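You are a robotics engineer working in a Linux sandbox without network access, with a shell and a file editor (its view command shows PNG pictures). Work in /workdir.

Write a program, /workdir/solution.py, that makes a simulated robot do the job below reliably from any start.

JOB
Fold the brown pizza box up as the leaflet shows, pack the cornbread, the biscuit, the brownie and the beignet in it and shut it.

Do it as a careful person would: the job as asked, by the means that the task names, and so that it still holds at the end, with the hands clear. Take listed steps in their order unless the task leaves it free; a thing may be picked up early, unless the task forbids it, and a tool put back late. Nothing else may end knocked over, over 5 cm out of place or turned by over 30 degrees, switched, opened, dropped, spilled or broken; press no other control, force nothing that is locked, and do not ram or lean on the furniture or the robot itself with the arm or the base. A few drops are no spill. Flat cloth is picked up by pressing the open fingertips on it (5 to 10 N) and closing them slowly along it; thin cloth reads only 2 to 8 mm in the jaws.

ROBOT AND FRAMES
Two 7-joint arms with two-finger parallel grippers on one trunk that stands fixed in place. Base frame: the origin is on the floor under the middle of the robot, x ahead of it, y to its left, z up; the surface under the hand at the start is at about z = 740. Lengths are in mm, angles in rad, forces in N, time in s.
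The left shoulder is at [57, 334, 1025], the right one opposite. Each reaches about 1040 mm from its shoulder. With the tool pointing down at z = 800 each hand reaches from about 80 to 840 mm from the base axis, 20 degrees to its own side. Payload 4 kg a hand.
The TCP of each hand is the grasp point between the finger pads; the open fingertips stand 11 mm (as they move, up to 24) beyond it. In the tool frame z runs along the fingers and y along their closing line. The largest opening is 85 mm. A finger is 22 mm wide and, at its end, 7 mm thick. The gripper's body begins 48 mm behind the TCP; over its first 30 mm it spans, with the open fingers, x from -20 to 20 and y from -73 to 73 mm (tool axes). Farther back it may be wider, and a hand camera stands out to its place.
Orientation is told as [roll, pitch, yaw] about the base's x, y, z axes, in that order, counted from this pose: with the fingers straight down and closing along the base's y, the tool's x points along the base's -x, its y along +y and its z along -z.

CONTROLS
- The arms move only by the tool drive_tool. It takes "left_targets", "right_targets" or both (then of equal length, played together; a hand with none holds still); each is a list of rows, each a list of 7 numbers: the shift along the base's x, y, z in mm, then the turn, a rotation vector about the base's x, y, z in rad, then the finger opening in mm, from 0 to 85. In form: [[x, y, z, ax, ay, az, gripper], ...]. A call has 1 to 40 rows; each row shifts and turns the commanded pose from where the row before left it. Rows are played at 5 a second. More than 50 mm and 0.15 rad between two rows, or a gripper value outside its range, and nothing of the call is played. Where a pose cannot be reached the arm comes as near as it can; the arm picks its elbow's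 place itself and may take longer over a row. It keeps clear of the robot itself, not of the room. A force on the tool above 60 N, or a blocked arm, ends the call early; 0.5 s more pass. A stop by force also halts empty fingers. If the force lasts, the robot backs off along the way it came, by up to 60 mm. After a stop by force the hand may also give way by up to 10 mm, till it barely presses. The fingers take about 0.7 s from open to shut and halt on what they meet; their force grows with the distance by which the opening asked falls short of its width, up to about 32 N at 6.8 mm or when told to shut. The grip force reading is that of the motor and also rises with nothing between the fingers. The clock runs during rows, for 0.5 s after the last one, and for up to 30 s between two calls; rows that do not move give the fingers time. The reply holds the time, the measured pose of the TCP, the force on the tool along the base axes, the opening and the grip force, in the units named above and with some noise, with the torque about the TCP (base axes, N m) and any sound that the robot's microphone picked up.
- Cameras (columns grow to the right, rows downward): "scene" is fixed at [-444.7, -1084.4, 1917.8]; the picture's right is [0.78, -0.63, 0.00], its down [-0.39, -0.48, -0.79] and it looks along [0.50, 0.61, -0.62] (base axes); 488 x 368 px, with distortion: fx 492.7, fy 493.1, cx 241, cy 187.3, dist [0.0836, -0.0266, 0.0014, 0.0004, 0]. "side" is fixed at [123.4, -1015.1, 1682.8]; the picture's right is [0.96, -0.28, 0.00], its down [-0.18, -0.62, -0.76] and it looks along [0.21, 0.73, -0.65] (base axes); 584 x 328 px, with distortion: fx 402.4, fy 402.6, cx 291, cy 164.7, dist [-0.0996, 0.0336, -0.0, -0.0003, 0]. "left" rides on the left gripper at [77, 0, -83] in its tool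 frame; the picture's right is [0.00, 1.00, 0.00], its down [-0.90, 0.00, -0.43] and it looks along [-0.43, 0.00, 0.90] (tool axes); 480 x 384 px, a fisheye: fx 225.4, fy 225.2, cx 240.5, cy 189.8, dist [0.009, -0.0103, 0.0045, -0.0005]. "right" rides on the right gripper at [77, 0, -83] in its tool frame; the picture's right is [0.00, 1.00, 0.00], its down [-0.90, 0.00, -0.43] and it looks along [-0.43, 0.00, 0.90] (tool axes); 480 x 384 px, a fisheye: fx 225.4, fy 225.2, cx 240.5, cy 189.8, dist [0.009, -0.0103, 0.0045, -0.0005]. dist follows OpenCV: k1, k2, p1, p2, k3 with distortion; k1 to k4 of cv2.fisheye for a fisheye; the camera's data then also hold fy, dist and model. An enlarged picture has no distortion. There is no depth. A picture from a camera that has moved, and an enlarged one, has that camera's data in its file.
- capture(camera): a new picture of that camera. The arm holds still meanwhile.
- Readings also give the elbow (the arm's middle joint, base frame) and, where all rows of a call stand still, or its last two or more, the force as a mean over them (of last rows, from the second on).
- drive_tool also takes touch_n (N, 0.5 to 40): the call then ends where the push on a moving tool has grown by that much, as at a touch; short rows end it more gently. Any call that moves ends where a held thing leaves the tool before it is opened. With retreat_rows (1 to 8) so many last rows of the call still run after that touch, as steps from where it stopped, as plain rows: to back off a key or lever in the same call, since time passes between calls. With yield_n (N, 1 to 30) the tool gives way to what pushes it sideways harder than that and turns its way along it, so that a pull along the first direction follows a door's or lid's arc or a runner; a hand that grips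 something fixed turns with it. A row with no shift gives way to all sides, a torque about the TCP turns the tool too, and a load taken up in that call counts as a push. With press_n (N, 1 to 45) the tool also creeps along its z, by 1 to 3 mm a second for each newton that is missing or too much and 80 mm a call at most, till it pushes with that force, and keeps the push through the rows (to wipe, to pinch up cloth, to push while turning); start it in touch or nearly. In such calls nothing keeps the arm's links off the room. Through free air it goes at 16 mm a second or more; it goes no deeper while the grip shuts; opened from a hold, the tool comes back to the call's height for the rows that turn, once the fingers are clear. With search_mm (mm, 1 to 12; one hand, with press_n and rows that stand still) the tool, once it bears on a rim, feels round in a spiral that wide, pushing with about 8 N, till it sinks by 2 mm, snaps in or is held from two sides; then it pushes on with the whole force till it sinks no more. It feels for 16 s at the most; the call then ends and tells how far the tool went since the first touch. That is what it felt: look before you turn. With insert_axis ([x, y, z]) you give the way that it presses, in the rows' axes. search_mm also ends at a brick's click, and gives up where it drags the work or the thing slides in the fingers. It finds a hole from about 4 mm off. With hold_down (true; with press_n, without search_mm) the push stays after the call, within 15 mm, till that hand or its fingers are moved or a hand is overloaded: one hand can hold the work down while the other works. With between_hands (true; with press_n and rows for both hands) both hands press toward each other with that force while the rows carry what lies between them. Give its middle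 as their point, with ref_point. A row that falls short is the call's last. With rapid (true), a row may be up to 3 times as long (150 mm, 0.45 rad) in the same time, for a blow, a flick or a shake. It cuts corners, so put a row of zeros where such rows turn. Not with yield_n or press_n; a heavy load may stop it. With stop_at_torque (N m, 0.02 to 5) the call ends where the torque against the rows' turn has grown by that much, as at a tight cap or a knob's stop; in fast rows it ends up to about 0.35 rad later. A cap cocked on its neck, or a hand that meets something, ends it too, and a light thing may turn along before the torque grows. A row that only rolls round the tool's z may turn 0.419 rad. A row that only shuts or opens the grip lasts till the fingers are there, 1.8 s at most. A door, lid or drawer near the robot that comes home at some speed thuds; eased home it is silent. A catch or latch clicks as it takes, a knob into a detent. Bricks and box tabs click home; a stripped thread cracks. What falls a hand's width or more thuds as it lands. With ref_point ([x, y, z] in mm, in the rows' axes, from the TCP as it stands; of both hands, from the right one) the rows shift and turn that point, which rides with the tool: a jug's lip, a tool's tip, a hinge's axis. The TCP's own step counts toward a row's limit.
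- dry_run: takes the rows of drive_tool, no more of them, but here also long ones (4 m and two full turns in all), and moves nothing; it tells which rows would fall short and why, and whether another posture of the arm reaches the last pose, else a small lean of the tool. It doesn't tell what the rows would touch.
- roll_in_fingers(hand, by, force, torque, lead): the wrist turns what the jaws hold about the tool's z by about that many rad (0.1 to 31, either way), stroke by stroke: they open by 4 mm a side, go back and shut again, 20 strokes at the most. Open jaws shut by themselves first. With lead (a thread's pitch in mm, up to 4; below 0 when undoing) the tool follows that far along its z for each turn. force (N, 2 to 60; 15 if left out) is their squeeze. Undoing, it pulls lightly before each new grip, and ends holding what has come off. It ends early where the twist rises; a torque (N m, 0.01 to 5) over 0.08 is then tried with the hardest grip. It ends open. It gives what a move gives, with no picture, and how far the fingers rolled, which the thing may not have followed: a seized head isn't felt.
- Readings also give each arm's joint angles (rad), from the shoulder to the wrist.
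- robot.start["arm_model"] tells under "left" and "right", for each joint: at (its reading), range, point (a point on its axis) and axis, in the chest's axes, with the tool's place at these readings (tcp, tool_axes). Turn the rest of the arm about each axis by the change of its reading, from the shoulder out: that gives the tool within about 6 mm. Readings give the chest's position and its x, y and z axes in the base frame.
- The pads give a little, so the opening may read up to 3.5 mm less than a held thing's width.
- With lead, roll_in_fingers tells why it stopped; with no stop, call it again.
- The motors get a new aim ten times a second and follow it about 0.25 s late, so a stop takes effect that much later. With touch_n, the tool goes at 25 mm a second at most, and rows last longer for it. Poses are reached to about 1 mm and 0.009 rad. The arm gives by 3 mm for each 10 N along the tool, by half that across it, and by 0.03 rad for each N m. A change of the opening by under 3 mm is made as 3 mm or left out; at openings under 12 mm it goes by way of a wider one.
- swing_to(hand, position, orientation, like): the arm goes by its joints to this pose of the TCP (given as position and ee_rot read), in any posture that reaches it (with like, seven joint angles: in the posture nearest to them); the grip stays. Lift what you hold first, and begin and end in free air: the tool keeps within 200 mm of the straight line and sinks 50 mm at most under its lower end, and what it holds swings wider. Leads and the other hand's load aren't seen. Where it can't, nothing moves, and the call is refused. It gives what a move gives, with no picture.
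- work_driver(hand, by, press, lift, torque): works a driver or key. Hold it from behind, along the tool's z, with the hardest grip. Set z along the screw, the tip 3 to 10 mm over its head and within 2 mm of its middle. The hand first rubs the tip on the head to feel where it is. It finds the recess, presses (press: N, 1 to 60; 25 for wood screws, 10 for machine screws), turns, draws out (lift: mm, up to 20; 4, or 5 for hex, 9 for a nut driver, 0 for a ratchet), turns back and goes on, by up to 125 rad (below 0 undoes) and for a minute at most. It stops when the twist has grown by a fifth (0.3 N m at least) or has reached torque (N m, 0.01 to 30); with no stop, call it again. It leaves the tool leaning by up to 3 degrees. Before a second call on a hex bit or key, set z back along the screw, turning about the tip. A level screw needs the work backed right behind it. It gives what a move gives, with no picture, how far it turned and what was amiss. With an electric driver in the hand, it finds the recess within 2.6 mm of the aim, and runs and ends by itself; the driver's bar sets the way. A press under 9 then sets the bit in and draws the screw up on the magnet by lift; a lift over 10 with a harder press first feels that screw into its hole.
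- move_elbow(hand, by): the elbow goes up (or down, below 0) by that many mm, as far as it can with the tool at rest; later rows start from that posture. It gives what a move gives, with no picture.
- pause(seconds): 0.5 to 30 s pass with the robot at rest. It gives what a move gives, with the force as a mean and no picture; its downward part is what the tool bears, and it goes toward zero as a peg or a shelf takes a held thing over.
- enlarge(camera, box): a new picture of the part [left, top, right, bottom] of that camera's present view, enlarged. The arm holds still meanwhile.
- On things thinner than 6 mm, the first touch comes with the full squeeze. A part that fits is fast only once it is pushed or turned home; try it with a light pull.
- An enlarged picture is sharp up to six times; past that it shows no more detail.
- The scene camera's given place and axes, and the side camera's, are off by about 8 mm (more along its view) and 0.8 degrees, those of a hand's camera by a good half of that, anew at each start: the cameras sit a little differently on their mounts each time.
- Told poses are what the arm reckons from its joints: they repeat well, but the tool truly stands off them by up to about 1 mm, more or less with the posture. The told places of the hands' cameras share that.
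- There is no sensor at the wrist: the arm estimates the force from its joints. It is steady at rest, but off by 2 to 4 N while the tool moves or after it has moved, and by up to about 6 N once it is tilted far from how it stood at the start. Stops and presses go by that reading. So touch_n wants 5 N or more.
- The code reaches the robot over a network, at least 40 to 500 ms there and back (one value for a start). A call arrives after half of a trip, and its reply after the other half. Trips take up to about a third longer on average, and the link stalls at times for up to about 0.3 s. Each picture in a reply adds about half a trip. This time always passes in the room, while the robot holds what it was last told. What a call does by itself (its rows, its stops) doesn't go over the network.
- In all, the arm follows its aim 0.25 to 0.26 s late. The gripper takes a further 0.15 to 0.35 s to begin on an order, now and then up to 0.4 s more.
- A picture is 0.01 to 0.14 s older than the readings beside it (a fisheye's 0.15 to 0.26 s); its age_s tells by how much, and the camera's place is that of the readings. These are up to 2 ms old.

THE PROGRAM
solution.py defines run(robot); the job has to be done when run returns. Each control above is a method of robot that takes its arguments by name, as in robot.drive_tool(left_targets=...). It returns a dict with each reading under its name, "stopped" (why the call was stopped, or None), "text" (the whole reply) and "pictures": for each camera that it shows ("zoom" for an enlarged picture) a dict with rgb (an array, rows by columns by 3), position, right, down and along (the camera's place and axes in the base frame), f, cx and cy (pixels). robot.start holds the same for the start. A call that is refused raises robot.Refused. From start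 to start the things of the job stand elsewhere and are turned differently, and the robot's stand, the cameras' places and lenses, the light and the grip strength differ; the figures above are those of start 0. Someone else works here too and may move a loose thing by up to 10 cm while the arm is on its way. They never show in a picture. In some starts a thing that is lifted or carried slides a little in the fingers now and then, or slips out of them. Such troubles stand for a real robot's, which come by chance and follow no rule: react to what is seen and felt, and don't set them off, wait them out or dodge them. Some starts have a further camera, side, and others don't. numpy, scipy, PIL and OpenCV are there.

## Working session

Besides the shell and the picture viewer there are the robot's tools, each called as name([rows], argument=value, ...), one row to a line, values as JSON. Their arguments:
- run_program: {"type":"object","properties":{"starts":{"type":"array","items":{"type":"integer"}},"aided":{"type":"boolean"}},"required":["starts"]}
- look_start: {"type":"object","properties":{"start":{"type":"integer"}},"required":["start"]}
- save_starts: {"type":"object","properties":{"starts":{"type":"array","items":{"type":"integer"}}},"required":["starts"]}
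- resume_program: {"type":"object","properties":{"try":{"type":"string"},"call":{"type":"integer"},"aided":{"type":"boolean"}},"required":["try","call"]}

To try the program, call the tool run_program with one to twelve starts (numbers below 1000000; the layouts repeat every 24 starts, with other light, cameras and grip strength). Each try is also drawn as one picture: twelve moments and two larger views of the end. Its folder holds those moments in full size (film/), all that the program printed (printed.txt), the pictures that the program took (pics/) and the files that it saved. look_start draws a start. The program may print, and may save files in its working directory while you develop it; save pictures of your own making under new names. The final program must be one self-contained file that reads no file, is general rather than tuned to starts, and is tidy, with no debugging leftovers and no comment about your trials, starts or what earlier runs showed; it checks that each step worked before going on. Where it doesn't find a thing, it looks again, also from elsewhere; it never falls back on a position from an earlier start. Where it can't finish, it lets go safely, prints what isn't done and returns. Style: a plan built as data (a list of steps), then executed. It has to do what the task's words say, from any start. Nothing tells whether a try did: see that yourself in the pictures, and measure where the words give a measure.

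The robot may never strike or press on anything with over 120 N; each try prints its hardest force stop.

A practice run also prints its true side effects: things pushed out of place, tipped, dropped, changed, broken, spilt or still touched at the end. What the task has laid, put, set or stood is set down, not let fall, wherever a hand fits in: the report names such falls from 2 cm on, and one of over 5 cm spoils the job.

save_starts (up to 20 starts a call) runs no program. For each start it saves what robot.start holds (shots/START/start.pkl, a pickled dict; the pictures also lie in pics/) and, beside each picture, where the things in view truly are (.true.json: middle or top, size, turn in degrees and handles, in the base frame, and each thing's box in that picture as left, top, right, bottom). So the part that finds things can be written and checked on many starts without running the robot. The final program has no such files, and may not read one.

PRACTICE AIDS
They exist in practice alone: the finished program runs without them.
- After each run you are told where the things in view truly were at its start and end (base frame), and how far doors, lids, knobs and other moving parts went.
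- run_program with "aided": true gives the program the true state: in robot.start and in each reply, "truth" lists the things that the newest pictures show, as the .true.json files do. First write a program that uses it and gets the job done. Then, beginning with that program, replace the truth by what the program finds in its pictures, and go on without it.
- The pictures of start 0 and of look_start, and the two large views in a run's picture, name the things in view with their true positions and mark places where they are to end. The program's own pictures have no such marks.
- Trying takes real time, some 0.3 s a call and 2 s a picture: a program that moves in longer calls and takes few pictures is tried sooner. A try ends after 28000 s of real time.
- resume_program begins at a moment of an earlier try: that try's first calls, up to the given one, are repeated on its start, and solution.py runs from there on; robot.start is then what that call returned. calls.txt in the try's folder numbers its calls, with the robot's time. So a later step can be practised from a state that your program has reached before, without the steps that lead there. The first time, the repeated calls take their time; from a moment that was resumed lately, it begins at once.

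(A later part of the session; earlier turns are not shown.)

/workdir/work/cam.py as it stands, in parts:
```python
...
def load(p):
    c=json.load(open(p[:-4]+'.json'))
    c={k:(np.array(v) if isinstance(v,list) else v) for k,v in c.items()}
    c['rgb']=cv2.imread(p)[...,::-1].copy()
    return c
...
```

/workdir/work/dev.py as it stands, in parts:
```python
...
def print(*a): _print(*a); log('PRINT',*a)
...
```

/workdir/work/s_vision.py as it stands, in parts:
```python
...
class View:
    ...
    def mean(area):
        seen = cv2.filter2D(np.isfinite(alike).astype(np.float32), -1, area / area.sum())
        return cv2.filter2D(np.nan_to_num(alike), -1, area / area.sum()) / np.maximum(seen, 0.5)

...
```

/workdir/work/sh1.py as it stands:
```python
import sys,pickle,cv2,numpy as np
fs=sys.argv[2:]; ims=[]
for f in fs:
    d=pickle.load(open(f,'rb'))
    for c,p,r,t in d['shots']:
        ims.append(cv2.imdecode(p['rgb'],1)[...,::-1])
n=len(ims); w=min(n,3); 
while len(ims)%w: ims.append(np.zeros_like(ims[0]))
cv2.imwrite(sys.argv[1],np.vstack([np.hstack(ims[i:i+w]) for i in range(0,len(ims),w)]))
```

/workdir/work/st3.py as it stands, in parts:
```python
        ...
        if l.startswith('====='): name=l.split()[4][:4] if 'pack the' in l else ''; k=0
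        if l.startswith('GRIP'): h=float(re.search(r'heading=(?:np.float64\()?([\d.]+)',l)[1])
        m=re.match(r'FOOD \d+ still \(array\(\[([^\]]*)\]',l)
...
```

```bash
cd /workdir/work; python3 - <<'E'
import glob,pickle,numpy as np
for f in sorted(glob.glob('/workdir/runs/048*/ev_*.pkl')):
    d=pickle.load(open(f,'rb'))
    print(f.split('/')[3][9:],f[-8:-4],*['%s l%.1f±%.1f F%.1f'%(k,np.mean([e[2] for e in d[k] if not e[0]]),np.std([e[2] for e in d[k] if not e[0]]),np.mean([e[3] for e in d[k] if not e[0]])) for k in('first','centred','more')], 'after ev:',[(e[2],e[3]) for e in d['centred']+d['more'] if e[0]][:3])
E
for r in 030 035 037; do for d in ../runs/${r}_*; do g=$(head -150 $d/log.txt | grep -o "w0/[0-9]*" | cut -d/ -f2 | sort -n | tail -1); if [ "$g" -ge 26 ]; then echo -n "$(basename $d) g$g: "; awk '/===== 10/{on=1} /===== 14/{on=0} on && /=====/{printf "| %s ",substr($5,1,4)} on && / (grasp|holds):/{match($0,/w[0-9]+\/[0-9]+/); printf "%s%s ",substr($0,RSTART+1,RLENGTH-1),($0 ~ /left the tool| r\[/ ? "X":"")}' $d/log.txt | cut -c1-260; echo; fi; done; done
```

```text
54 brow first l3.7±0.2 F0.2 centred l0.1±0.2 F1.2 more l-0.8±0.3 F1.6 after ev: [(1.5, 0.7), (0.9, 1.1), (-2.3, 18.5)]
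54 corn first l3.7±0.3 F0.1 centred l1.4±0.1 F2.2 more l1.1±0.2 F5.5 after ev: [(1.5, 2.1), (1.5, 2.8)]
61 beig first l3.4±0.4 F0.1 centred l1.3±0.3 F2.3 more l0.7±0.3 F4.7 after ev: [(1.4, 2.6), (1.4, 3.0)]
61 brow first l3.6±0.3 F0.3 centred l0.2±0.4 F1.2 more l-1.2±0.4 F1.8 after ev: [(0.3, 0.0), (-0.4, 1.5)]
61 corn first l3.6±0.3 F0.1 centred l1.4±0.4 F2.4 more l1.0±0.2 F5.8 after ev: [(1.8, 2.5)]
67 brow first l3.9±0.2 F0.7 centred l0.7±0.2 F1.1 more l-0.1±0.1 F2.0 after ev: []
67 corn first l3.4±0.3 F0.1 centred l1.6±0.3 F2.2 more l1.2±0.2 F4.8 after ev: []
69 beig first l3.5±0.4 F0.1 centred l1.2±0.2 F2.4 more l0.7±0.3 F4.4 after ev: [(5.1, 2.2)]
69 brow first l3.4±0.6 F0.8 centred l-0.0±0.4 F1.3 more l-0.6±0.1 F1.7 after ev: [(0.4, 2.8), (-0.4, 5.5)]
69 corn first l3.6±0.4 F0.1 centred l1.1±0.2 F1.8 more l0.6±0.3 F5.2 after ev: [(0.2, 5.7)]
030_start48 g26: | corn 47/3 47/3X 47/3X 47/3X | bisc 51/2 51/2X 51/2X 51/1X | brow 42/0X 42/1X 42/1X 42/1X | beig 51/4 51/5X 51/5X 51/4X 

030_start50 g27: | corn 49/0X 46/0X 46/0X 46/1X 46/2 46/2X 46/2X 46/2X | bisc 50/0X 50/0X 50/0X 50/0X 49/1 49/1X 49/1X 49/2X | brow 42/1 42/1X 42/1X 42/2X | beig 51/2 51/2X 51/2X 51/3X 50/0X 50/0X 50/0X 51/4 51/4X 51/4X 51/4X 

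030_start51 g34: | corn 47/3 47/3X 47/3X 47/3X | bisc 51/1 51/0X 51/1X 51/1X | brow 41/2 41/2X 41/3X 41/2X | beig 51/3X 51/3X 51/2X 51/3X 

035_start1022 g35: | corn 50/0X 46/0 46/0 46/0 46/1 46/1 46/1 46/1 | bisc 51/2 51/2 51/2 51/2 | brow 42/1 42/2 42/1 42/2 | beig 60/0X 51/2 51/2 51/2 

035_start58 g30: | corn 47/2 47/2 47/2 47/3 | bisc 51/4 51/4 51/4 51/4 | brow 43/1 43/1 43/1 43/2 | beig 52/5 52/6 52/5 52/5 

035_start60 g33: 
037_start68 g26: | corn 47/3 47/3 47/3 47/3 | bisc 51/7 51/6 51/6 51/8 | brow 43/1 43/2 43/2 43/2 | beig 52/6 52/6 52/6 52/6 

037_start70 g36: | corn 46/5 46/6 46/6 46/5 | bisc 49/0 49/0 49/0 49/0 48/0 48/0 48/0 48/0 47/0 47/0 47/0 47/0 46/0 46/0 46/0 46/0 51/9 51/9 51/9 51/9 | brow 41/3 41/3 41/3 41/3 | beig 50/1X 50/1 50/1 50/0 50/1 

037_start73 g32: | corn 47/4 47/4 47/3 47/3 | bisc 51/9 51/9 51/9 51/9 | brow 42/2 42/2 42/2 42/2 | beig 50/1X 50/1 50/1 50/1 50/0 
```

```bash
cd /workdir/work; awk '/===== 11/{on=1} on' ../runs/051_start79/log.txt | grep "FOOD\|=====\|PRINT" | grep -v "hand \|still (" | sed -E 's/ +/ /g; s/np.float64//; s/array//g; s/\[ /[/g' | cut -c1-215 | sed -n 5,40p | grep -v "^FOOD [0-9]* $"; grep LOOK ../runs/051_start79/log.txt | tail -3 | cut -c1-60;  python3 sh1.py /tmp/a.png ../runs/051_start79/look0{66,68,69,96,97,99}.pkl
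```

```text
FOOD 55 bisc[310. 278.5 -6.1]r10e[0. -0.5] brow[367.8 270.1 80.5]r10e[0.8 0.1] beig[364.2 186.2 5.6]r10e[-0.8 1.2] 
FOOD 64 corn[414.1 -101. 0. ]r3e[0.1 -4. ] 
FOOD 65 brow[366.5 266. 85. ]r10e[-0.5 -4. ] 
FOOD 66 brow[367.6 270.9 87.1]r10e[0.6 0.9] beig[365.2 186.2 6.1]r10e[0.2 1.2] 
FOOD 67 corn[412.6 -102.6 0. ]r3e[-1.4 -5.6] beig[364.4 183.9 5.5]r10e[-0.6 -1.1] 
FOOD 68 corn[414.6 -97.1 -1.5]r3e[0.6 -0.1] bisc[340.6 -96.1 -6. ]r3e[-2.4 0.9] 
FOOD 69 still None 
PRINT pack the biscuit: the biscuit has been moved
===== 12 pack the brownie t760.4 real 1431
FOOD 71 brow[368.4 271.1 86. ]r10e[1.4 1.1] beig[365.9 185.4 6.5]r10e[0.9 0.4] 
FOOD 80 corn[414.6 -103.5 0. ]r3e[0.6 -6.5] bisc[340.6 -98.5 0. ]r3e[-2.4 -1.5] brow[415.1 -26.5 90. ]r3e[0.1 -0.5] 
===== 13 pack the beignet t804.7 real 1499
FOOD 81 beig[365.5 185.9 6.4]r10e[0.5 0.9] 
FOOD 90 corn[414.6 -102.2 0. ]r3e[0.6 -5.2] brow[415.1 -26.7 90. ]r3e[0.1 -0.7] beig[346.6 -24.2 0. ]r3e[2.6 0.8] 
===== 14 check the packing t847.1 real 1569
FOOD 92 corn[414.6 -102.1 0. ]r3e[0.6 -5.1] brow[415.1 -27.6 90. ]r3e[0.1 -1.6] beig[346.1 -24.1 0. ]r3e[2.1 0.9] 
FOOD 95 corn[411.6 -104.7 0. ]r3e[-2.4 -7.7] brow[415.1 -27.2 90. ]r3e[0.1 -1.2] beig[346.6 -19.7 -3. ]r3e[2.6 5.3] 
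FOOD 96 corn[415.6 -97. 0. ]r3e[1.6 0. ] bisc[340.1 -96. 6. ]r3e[-2.9 1. ] brow[415.1 -26. 90. ]r3e[0.1 0. ] beig[345.6 -25. -9. ]r3e[1.6 0. ] 
FOOD 97 still None 
PRINT check the packing: the biscuit has been moved
===== 15 shut the lid t879.4 real 1622
PRINT The box is folded, packed and shut.
LOOK 98 [377.9 -59.8  -1.4] err [ 0.6  0.3 -0.1] lE[131,122,
LOOK 99 [377.7 -60.1  -1.3] err [ 0.4 -0.  -0. ] lE[238,261,
LOOK 100 [378.  -56.7  -1.4] err [-0.2  1.2 -0.2] lid=86 fla
```

View /tmp/a.png

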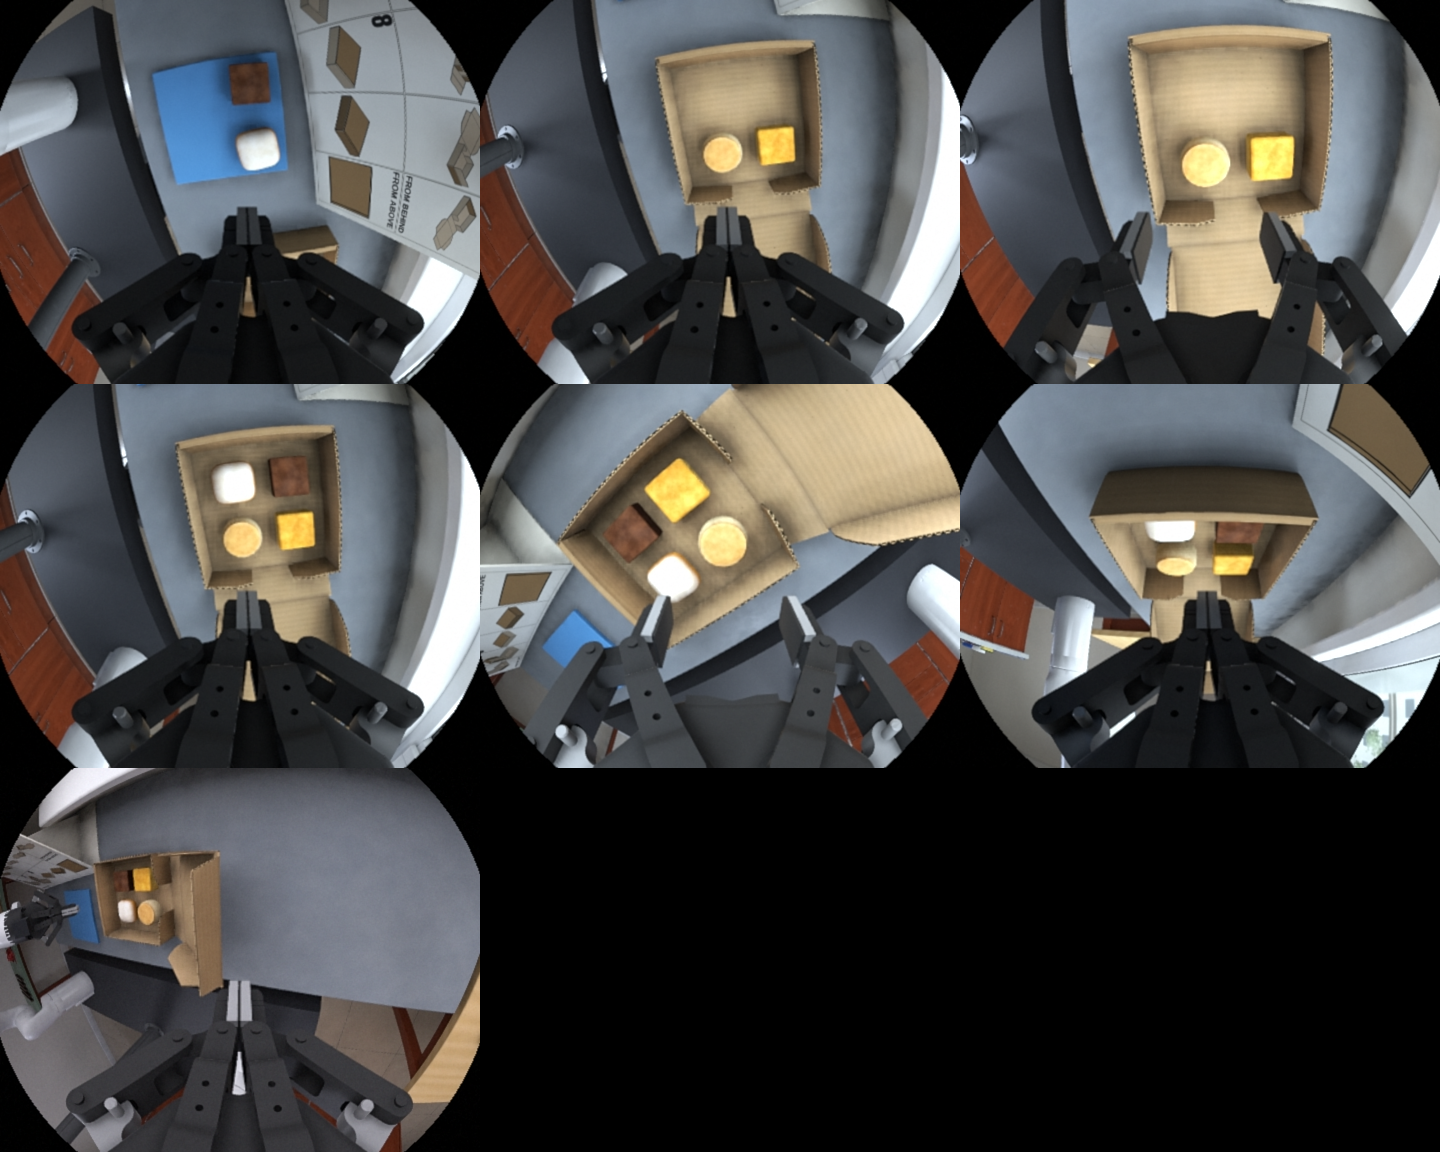

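```bash
cd /workdir/work; wc -l s_*.py; cat mk.sh; cat s_base.py
```

```text
  239 s_base.py
   93 s_model.py
  126 s_plan.py
  474 s_skills.py
  345 s_vision.py
 1277 total
#!/bin/bash
# usage: mk.sh final | mk.sh "dict(truth=1)" [extra.py]
cd /workdir/work
P="s_base.py s_model.py $(ls s_vision.py 2>/dev/null) s_skills.py s_plan.py"
if [ "$1" = final ]; then cat $P > ../solution.py; else (cat $P; echo "CFG=$1"; cat dev.py $2) > ../solution.py; fi
python3 -m py_compile ../solution.py && rm -rf ../__pycache__
"""Fold a pizza box from its flat blank, pack four pastries in it and shut the lid.

Lengths are in mm and angles in degrees. The box frame has its origin on the table under
the middle of the box's floor: u runs across the box, away from the robot, v runs along it
toward the front wall, and z is up.
"""
import re
from collections import namedtuple

import cv2
import numpy as np
from scipy.spatial.transform import Rotation

TABLE = 740.0
X, Y, Z = np.eye(3)
HANDS = ("left", "right")
OTHER = {"left": "right", "right": "left"}
SIDE = {"left": 1, "right": -1}
WORK_YAW = {"left": 270, "right": 90}  # closing along u, cameras facing away from each other
SHOULDER = {"left": np.array([60, 330, 1025.0]), "right": np.array([60, -330, 1025.0])}
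WRIST_TO_TIP = 334
REACH = (290, 695)  # of the wrist from the shoulder
FULL_STRETCH = 712
MOST_GIVE = 27  # an arm held back further than this counts as blocked
FINGERS_DOWN = np.diag([-1.0, 1.0, -1.0])

Pose = namedtuple("Pose", "position axes opening")


class Trouble(Exception):
    """A step cannot go on as planned."""


# ---------------------------------------------------------------- geometry

def sin(angle):
    return np.sin(np.radians(angle))


def cos(angle):
    return np.cos(np.radians(angle))


def wrap(angle, period=360):
    return (angle + period / 2) % period - period / 2


def turn(axis, angle):
    return Rotation.from_rotvec(np.radians(angle) * np.asarray(axis, float)).as_matrix()


def tool(yaw, lean_u=0, lean_v=0):
    """Tool axes: fingers down, turned by yaw, the wrist leaning toward +u and +v."""
    return turn(Y, lean_u) @ turn(X, -lean_v) @ turn(Z, yaw) @ FINGERS_DOWN


def tip_length(opening):
    """How far the fingertips stand beyond the TCP."""
    return np.sqrt(57.1 ** 2 - (opening / 2 - 4.9) ** 2) - 32.5


class Frame:
    """A place and a heading on the table."""

    def __init__(self, x=0.0, y=0.0, yaw=0.0):
        self.place = np.array([x, y, yaw], float)

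    @property
    def axes(self):
        return turn(Z, self.place[2])

    @property
    def origin(self):
        return np.array([self.place[0], self.place[1], TABLE])

    def world(self, points):
        return self.origin + np.asarray(points, float) @ self.axes.T

    def local(self, points):
        return (np.asarray(points, float) - self.origin) @ self.axes

    def tip(self, point, axes, opening=0, offset=(0, 0, 0)):
        """The pose that puts the middle of the fingertips, plus a tool offset, at a point."""
        axes = self.axes @ axes
        lever = np.array([0, 0, tip_length(opening)]) + offset
        return Pose(self.world(point) - axes @ lever, axes, opening)

    def to_wrist(self, hand, point, axes):
        return self.world(np.asarray(point, float) - axes[:, 2] * WRIST_TO_TIP) - SHOULDER[hand]

    def beyond_reach(self, hand, point, axes):
        span = np.linalg.norm(self.to_wrist(hand, point, axes))
        return max(span - REACH[1], REACH[0] - span, 0)

    def reachable(self, hand, points, axes):
        """These tool axes, leaned no more than the arm needs to reach all the points."""
        for _ in range(40):
            spans = sorted((self.to_wrist(hand, p, axes) for p in points), key=np.linalg.norm)
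            if np.linalg.norm(spans[-1]) > REACH[1]:
                toward = -spans[-1]
            elif np.linalg.norm(spans[0]) < REACH[0]:
                toward = spans[0]
            else:
                break
            axis = np.cross(Z, toward @ self.axes)
            axes = turn(axis / np.linalg.norm(axis), 1) @ axes
        return axes


# ---------------------------------------------------------------- arms

class Arms:
    """Drives both hands through absolute poses and keeps the commanded ones."""

    def __init__(self, robot):
        self.robot = robot
        self.reply = robot.start
        self.clicks = 0
        self.aim = {hand: self.measured(hand) for hand in HANDS}

    def measured(self, hand):
        axes = Rotation.from_euler("xyz", self.reply[hand + "_ee_rot"]).as_matrix() @ FINGERS_DOWN
        opening = float(np.clip(self.reply[hand + "_gripper_width"], 0, 85))
        return Pose(np.array(self.reply[hand + "_position"], float), axes, opening)

    def force(self, hand):
        return np.array(self.reply[hand + "_ft_force"], float)

    def adopt(self, hand):
        """Count further moves from where the hand really is."""
        self.aim[hand] = self.measured(hand)._replace(opening=self.aim[hand].opening)

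    def shifted(self, hand, shift):
        return self.aim[hand]._replace(position=self.aim[hand].position + shift)

    def raised(self, hand, height):
        """The hand's pose moved straight up until its fingertips are this high."""
        aim = self.aim[hand]
        tip = aim.position + aim.axes[:, 2] * tip_length(aim.opening)
        return self.shifted(hand, Z * max(TABLE + height - tip[2], 0))

    def follow(self, step=40, still=0, touch=None, **paths):
        """Play a pose or a list of poses for each hand, at most `step` mm in a row."""
        paths = {hand: [path] if isinstance(path, Pose) else path for hand, path in paths.items()}
        rows, legs = {hand: [] for hand in paths}, []
        for leg, poses in enumerate(zip(*paths.values())):
            moves = [(pose.position - self.aim[hand].position,
                      Rotation.from_matrix(pose.axes @ self.aim[hand].axes.T).as_rotvec())
                     for hand, pose in zip(paths, poses)]
            count = max(int(max(np.linalg.norm(shift) / step, np.linalg.norm(spin) / 0.14)) + 1
                        for shift, spin in moves)
            legs += [leg] * count
            for hand, pose, move in zip(paths, poses, moves):
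                rows[hand] += [[*(np.concatenate(move) / count).tolist(), float(pose.opening)]] * count
                self.aim[hand] = pose
        for hand in paths:
            rows[hand] += [[0, 0, 0, 0, 0, 0, float(self.aim[hand].opening)]] * still
        for first in range(0, len(legs) + still, 40):
            targets = {hand + "_targets": rows[hand][first:first + 40] for hand in paths}
            self.note(self.robot.drive_tool(**targets, **({"touch_n": touch} if touch else {})))
            if self.reply["stopped"]:
                whole = {hand: paths.get(hand, [self.aim[hand]] * (leg + 1)) for hand in HANDS}
                for hand in HANDS:
                    self.adopt(hand)
                slip = re.search(r"row (\d+).*left the tool", self.reply["stopped"])
                if not slip:
                    raise Trouble(self.reply["stopped"])
                # Card that brushes past the jaws is told as a slip too: go on, the next look will tell.
                leg = legs[min(first + int(slip[1]), len(legs)) - 1]
                return self.follow(step, still, touch, **{hand: path[leg:] for hand, path in whole.items()})
        for hand in paths:
            if hand + " hand out of reach" in self.reply["text"]:
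                self.adopt(hand)

    def travel(self, step=40, **paths):
        """Move through free air and make sure of arriving."""
        goals = {hand: path if isinstance(path, Pose) else path[-1] for hand, path in paths.items()}
        for way in (paths, goals, goals):
            self.follow(step, 1, **way)
            for hand in goals:
                self.adopt(hand)
            if all(np.linalg.norm(self.aim[hand].position - goal.position) < 5 for hand, goal in goals.items()):
                return
        raise Trouble("a hand cannot reach its place")

    def press(self, forces, **others):
        """From 15 mm above a surface, push straight down on it with each hand's force."""
        idle = {hand: self.force(hand) for hand in forces}

        def lowered(hand, depth, relief=0):
            inward = (SHOULDER[hand] - self.aim[hand].position) * (1, 1, 0)
            span = np.linalg.norm(inward)
            sag = np.interp(span, [350, 800], [0, 0.3])  # a stretched arm gives outward as it gives upward
            return self.shifted(hand, depth * (sag * inward / span - Z) + relief)

        self.follow(4, **{hand: self.shifted(hand, -17 * Z) for hand in forces}, **others)
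        for _ in range(4):
            moves = {}
            for hand, force in forces.items():
                push = self.force(hand) - idle[hand]
                give = self.measured(hand).position[2] - self.aim[hand].position[2]
                depth = np.clip((force - push[2]) / np.clip(push[2] / max(give, 2), 1.1, 3), -10, min(MOST_GIVE - give, 12))
                if abs(push[2] - force) > 1.5 + 0.07 * force and abs(depth) > 0.5:
                    moves[hand] = lowered(hand, depth, push * (0.2, 0.2, 0))
            if moves:
                self.follow(4, **moves)

    def set_opening(self, hand, opening):
        self.follow(still=3, **{hand: self.aim[hand]._replace(opening=opening)})

    def let_go(self, hand, opening):
        self.set_opening(hand, opening)
        self.adopt(hand)

    def unwind(self, hand, yaw):
        """Turn a hand that points down to this yaw, the way round that frees its last joint."""
        aim = self.aim[hand]
        now = np.degrees(np.arctan2(-aim.axes[0, 1], aim.axes[1, 1]))
        joint = np.degrees(self.reply[hand + "_joint angles"][6])
        by = min(wrap(yaw - now) + np.array([-360, 0, 360]), key=lambda d: abs(joint - SIDE[hand] * d))
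        self.travel(**{hand: [Pose(aim.position, tool(now + by * k / 3), 0) for k in (1, 2, 3)]})

    def untwist(self, hand):
        """Swing an arm whose shoulder faces backward into the usual posture, high above the table."""
        if abs(self.reply[hand + "_joint angles"][0]) > 1.6:
            self.travel(**{hand: Frame().tip((370, 300 * SIDE[hand], 340), self.aim[hand].axes)})
            self.note(self.robot.swing_to(
                hand=hand, position=list(self.reply[hand + "_position"]),
                orientation=list(self.reply[hand + "_ee_rot"]), like=[0, 0.2, 0, 1.6, 0, 1.3, 0]))
            self.adopt(hand)

    def wait(self, seconds):
        self.note(self.robot.pause(seconds=seconds))

    def note(self, reply):
        self.reply = reply
        self.clicks += sum(line.count("click") for line in reply["text"].splitlines() if line.startswith("heard"))
```

```bash
cd /workdir/work; cat s_model.py; cat s_plan.py
```

```text
# ---------------------------------------------------------------- the box

CARD = 3.0
# A panel hinges on its parent along a line through `hinge`, square to `outward`.
# All are given as they lie in the flat blank.
Panel = namedtuple("Panel", "parent hinge outward outline")


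def mirrored(half):
    return half + [(-u, v) for u, v in reversed(half)]


def blank():
    panels = {
        "floor": Panel(None, None, None, mirrored([(86.5, -91.5), (86.5, 91.5)])),
        "front wall": Panel("floor", (0, 91.5), (0, 1), mirrored([(85, 91.5), (85, 146.7)])),
        "wall top": Panel("front wall", (0, 146.7), (0, 1), mirrored([(85, 146.7), (85, 153.5)])),
        "inner wall": Panel("wall top", (0, 153.5), (0, 1), mirrored(
            [(84, 153.5), (81, 207), (63, 207), (62, 210), (32, 210), (31, 207)])),
        "back wall": Panel("floor", (0, -91.5), (0, -1), mirrored([(85, -146.5), (85, -91.5)])),
        "lid": Panel("back wall", (0, -146.5), (0, -1), mirrored([(82.4, -320), (82.4, -146.5)])),
        "flap": Panel("lid", (0, -320), (0, -1), mirrored([(65.8, -367.3), (78, -320)])),
    }
    wing = [(82.4, -150), (90.7, -152), (104, -164.3), (119, -184.4), (129.4, -205), (129.4, -295.4), (82.4, -314)]
    ear = [(88, 88.3), (140, 88.3), (140, 128), (129.7, 148.6), (88, 148.6)]
    for side, s in (("near", -1), ("far", 1)):
        panels[side + " wall"] = Panel("floor", (86.5 * s, 0), (s, 0), [
            (86.5 * s, -88.3), (141.8 * s, -88.3), (141.8 * s, 88.3), (86.5 * s, 88.3)])
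        panels[side + " wing"] = Panel("lid", (82.4 * s, 0), (s, 0), [(u * s, v) for u, v in wing])
        for end, e in (("back", -1), ("front", 1)):
            panels[f"{side} {end} ear"] = Panel(side + " wall", (0, 88.3 * e), (0, e),
                                                [(u * s, v * e) for u, v in ear])
    return panels


PANELS = blank()


class Box(Frame):
    """Where the box lies and how far each of its panels is folded."""

    def __init__(self, x=0.0, y=0.0, yaw=0.0):
        super().__init__(x, y, yaw)
        self.angles = {name: 0.0 for name, panel in PANELS.items() if panel.parent}

    @property
    def state(self):
        return np.array([*self.place, *self.angles.values()])

    @state.setter
    def state(self, state):
        self.place = np.array(state[:3])
        self.angles = dict(zip(self.angles, state[3:]))

    def bends(self):
        """For each panel, the turn and shift from the flat blank to the base frame."""
        bends = {"floor": (self.axes, self.origin)}
        for name, angle in self.angles.items():
            panel = PANELS[name]
            axes, shift = bends[panel.parent]
            bend = turn((panel.outward[1], -panel.outward[0], 0), angle)
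            hinge = np.array([*panel.hinge, CARD / 2])
            bends[name] = (axes @ bend, shift + axes @ (hinge - bend @ hinge))
        return bends


# ---------------------------------------------------------------- the food

BOARD = 10.0
# `corner` is a radius, `top` the top face's share of the width, `squeeze` how far the jaws
# shut beyond the width, and `spot` the place in the box.
Kind = namedtuple("Kind", "size corner top tone squeeze spot")
FOODS = {
    "cornbread": Kind((48, 48, 28), 2, 1, (0.37, 0.08, 0.02), 1.5, (36, -38)),
    "biscuit": Kind((53, 53, 31), 26.5, 0.88, (0.27, 0.03, 0.03), 2.9, (-36, -38)),
    "brownie": Kind((50, 46, 24), 2, 1, (0.25, -0.13, -0.05), 3.2, (36, 35)),
    "beignet": Kind((54, 54, 29), 15, 0.75, (0.07, 0.01, 0.045), 2.1, (-36, 35)),
}


class Food(Frame):
    """Where a pastry lies, and how high above the table it rests."""

    def __init__(self, name, x, y):
        super().__init__(x, y)
        self.name, self.kind, self.rest = name, FOODS[name], 0.0

    def distance(self, points):
        """How far points are from its outline, seen from above."""
        beyond = np.abs(self.local(points)[..., :2]) - np.array(self.kind.size[:2]) / 2 + self.kind.corner
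        return np.linalg.norm(np.maximum(beyond, 0), axis=-1) + np.minimum(beyond.max(-1), 0) - self.kind.corner


# ---------------------------------------------------------------- the plan

class Job:
    """What is known of the table, the box and the food, and the means to look again."""

    def __init__(self, robot):
        self.arms = Arms(robot)
        self.cameras = {hand: Camera() for hand in HANDS}
        self.box = self.table_edge = self.free_until = None
        self.locked = False
        self.foods = {}
        self.pinched = {name: [] for name in FOODS}

    def views(self, hands=HANDS):
        return [View(hand, self.cameras[hand], self.arms.robot.capture(camera=hand)["pictures"][hand],
                     self.arms.measured(hand)) for hand in hands]

    def look(self, unsure=(), hands=HANDS):
        """Find the box again and tell how far it has moved."""
        ends = [(0, 90, 0), (0, -200, 0)]
        before = self.box.world(ends)
        loose = [name for name in CREASES if unsure and not (self.locked and name in LOCKED)]
        track_box(self.box, self.views(hands), self.table_edge, loose, unsure)
        return np.linalg.norm(self.box.world(ends) - before, axis=1).max()

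    def look_at_food(self, view=None):
        """Note the pastries that the left camera shows, and tell their names."""
        view = view or self.views(["left"])[0]
        seen = []
        for name in FOODS:
            food, known = spot_food(view, name, self.box, self.table_edge), self.foods.get(name)
            hidden = known and np.isnan(view.at(view.warmth, [known.world((0, 0, 35))]))[0]
            if food and not (hidden and known.distance(food.origin) > 0):
                self.foods[name] = food
                seen.append(name)
        return seen


def survey(job, attempt=0):
    """Look over the table from several places: find the blank, the free room and the food."""
    arms, views = job.arms, []
    for hand in HANDS:
        arms.unwind(hand, 180)
        arms.untwist(hand)
    for x, y, height in ((350, -100, 300), (440, -165, 260)):
        arms.travel(**{hand: Frame().tip((x, y + 160 * SIDE[hand] - 60 * (attempt % 3), height), tool(180))
                       for hand in HANDS})
        views += job.views()
    box = find_blank(views)
    arms.travel(**{hand: box.tip((-50, v, 170), box.reachable(hand, [(-50, v, 170)], tool(180)))
                   for hand, v in (("left", 110), ("right", -210))})
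    views += job.views()
    arms.travel(**{hand: box.tip((0, v, 175), holder_axes(box, hand, (0, v, 175), 4))
                   for hand, v in (("left", 45), ("right", -200))})
    views += job.views()
    calibrate(job.cameras, views, box)
    job.table_edge, job.free_until = map_table(views[:6], box)
    job.box = box
    job.look_at_food(views[0])


def recover(job, panels):
    """Let go of everything, lift the hands clear and see how the box stands now."""
    arms = job.arms
    for hand in HANDS:
        arms.adopt(hand)
        if arms.aim[hand].opening > 0:
            arms.let_go(hand, min(arms.aim[hand].opening + 20, 85))
    arms.travel(20, **{hand: arms.raised(hand, 130) for hand in HANDS})
    if job.box:
        watch(job, panels)


Step = namedtuple("Step", "title station action arguments panels is_done")
FLAT, ROLLED = (237, -170), (122, -60)  # clearance and most_y, before and after the front wall is up
ELBOW_ROOM = 425  # the least x at which the left arm gets to the near side of the box


def folding(title, station, action, arguments, panels, least):
    return Step(title, station, action, arguments, panels,
                lambda job: all(job.box.angles[name] > least for name in panels))


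PLAN = [
    Step("find the blank", None, survey, (), (), lambda job: job.box is not None),
    folding("fold the far wall up", Station(154, *FLAT), crease, ["far wall"], ["far wall"], 80),
    folding("fold the near wall up", Station(182, *FLAT, ELBOW_ROOM), crease, ["near wall"], ["near wall"], 80),
    folding("fold the back ears in", Station(179, *FLAT), fold_ears, ["back"], EARS["back"], EAR_FOLDED),
    folding("fold the front ears in", Station(179, *FLAT), fold_ears, ["front"], EARS["front"], EAR_FOLDED),
    Step("roll the front wall and lock it", Station(179, *FLAT), roll_front, (), FRONT, lambda job: job.locked),
    folding("fold the near wing", Station(167, *ROLLED, ELBOW_ROOM), crease, ["near wing"], ["near wing"], 82),
    folding("fold the far wing", Station(167, *ROLLED), crease, ["far wing"], ["far wing"], 82),
    folding("fold the flap", Station(167, *ROLLED), crease, ["flap"], ["flap"], 45),
    folding("raise the back wall", Station(167, *ROLLED), raise_back, (), ["back wall"], 20),
    *[Step("pack the " + name, None, pack, [name], (), lambda job, name=name: is_on_spot(job, name)) for name in FOODS],
    Step("check the packing", None, repack, (), (), lambda job: all(is_packed(job, name) for name in FOODS)),
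    folding("shut the lid", None, shut_lid, (), LID, 74),
]


def carry_out(job, step, refused):
    """Try a step until it is seen to be done; tell whether it is."""
    for attempt in range(6):
        try:
            if step.station:
                square_up(job, step.station)
            step.action(job, *step.arguments, attempt=attempt)
        except (Trouble, refused) as trouble:
            print(f"{step.title}: {trouble}")
            try:
                recover(job, step.panels)
            except (Trouble, refused) as trouble:
                print(f"backing off: {trouble}")
                continue
        if step.is_done(job):
            return True
    return False


def run(robot):
    job = Job(robot)
    for index, step in enumerate(PLAN):
        if not carry_out(job, step, robot.Refused):
            print("Not done:", "; ".join(later.title for later in PLAN[index:]))
            return
    print("The box is folded, packed and shut.")
```

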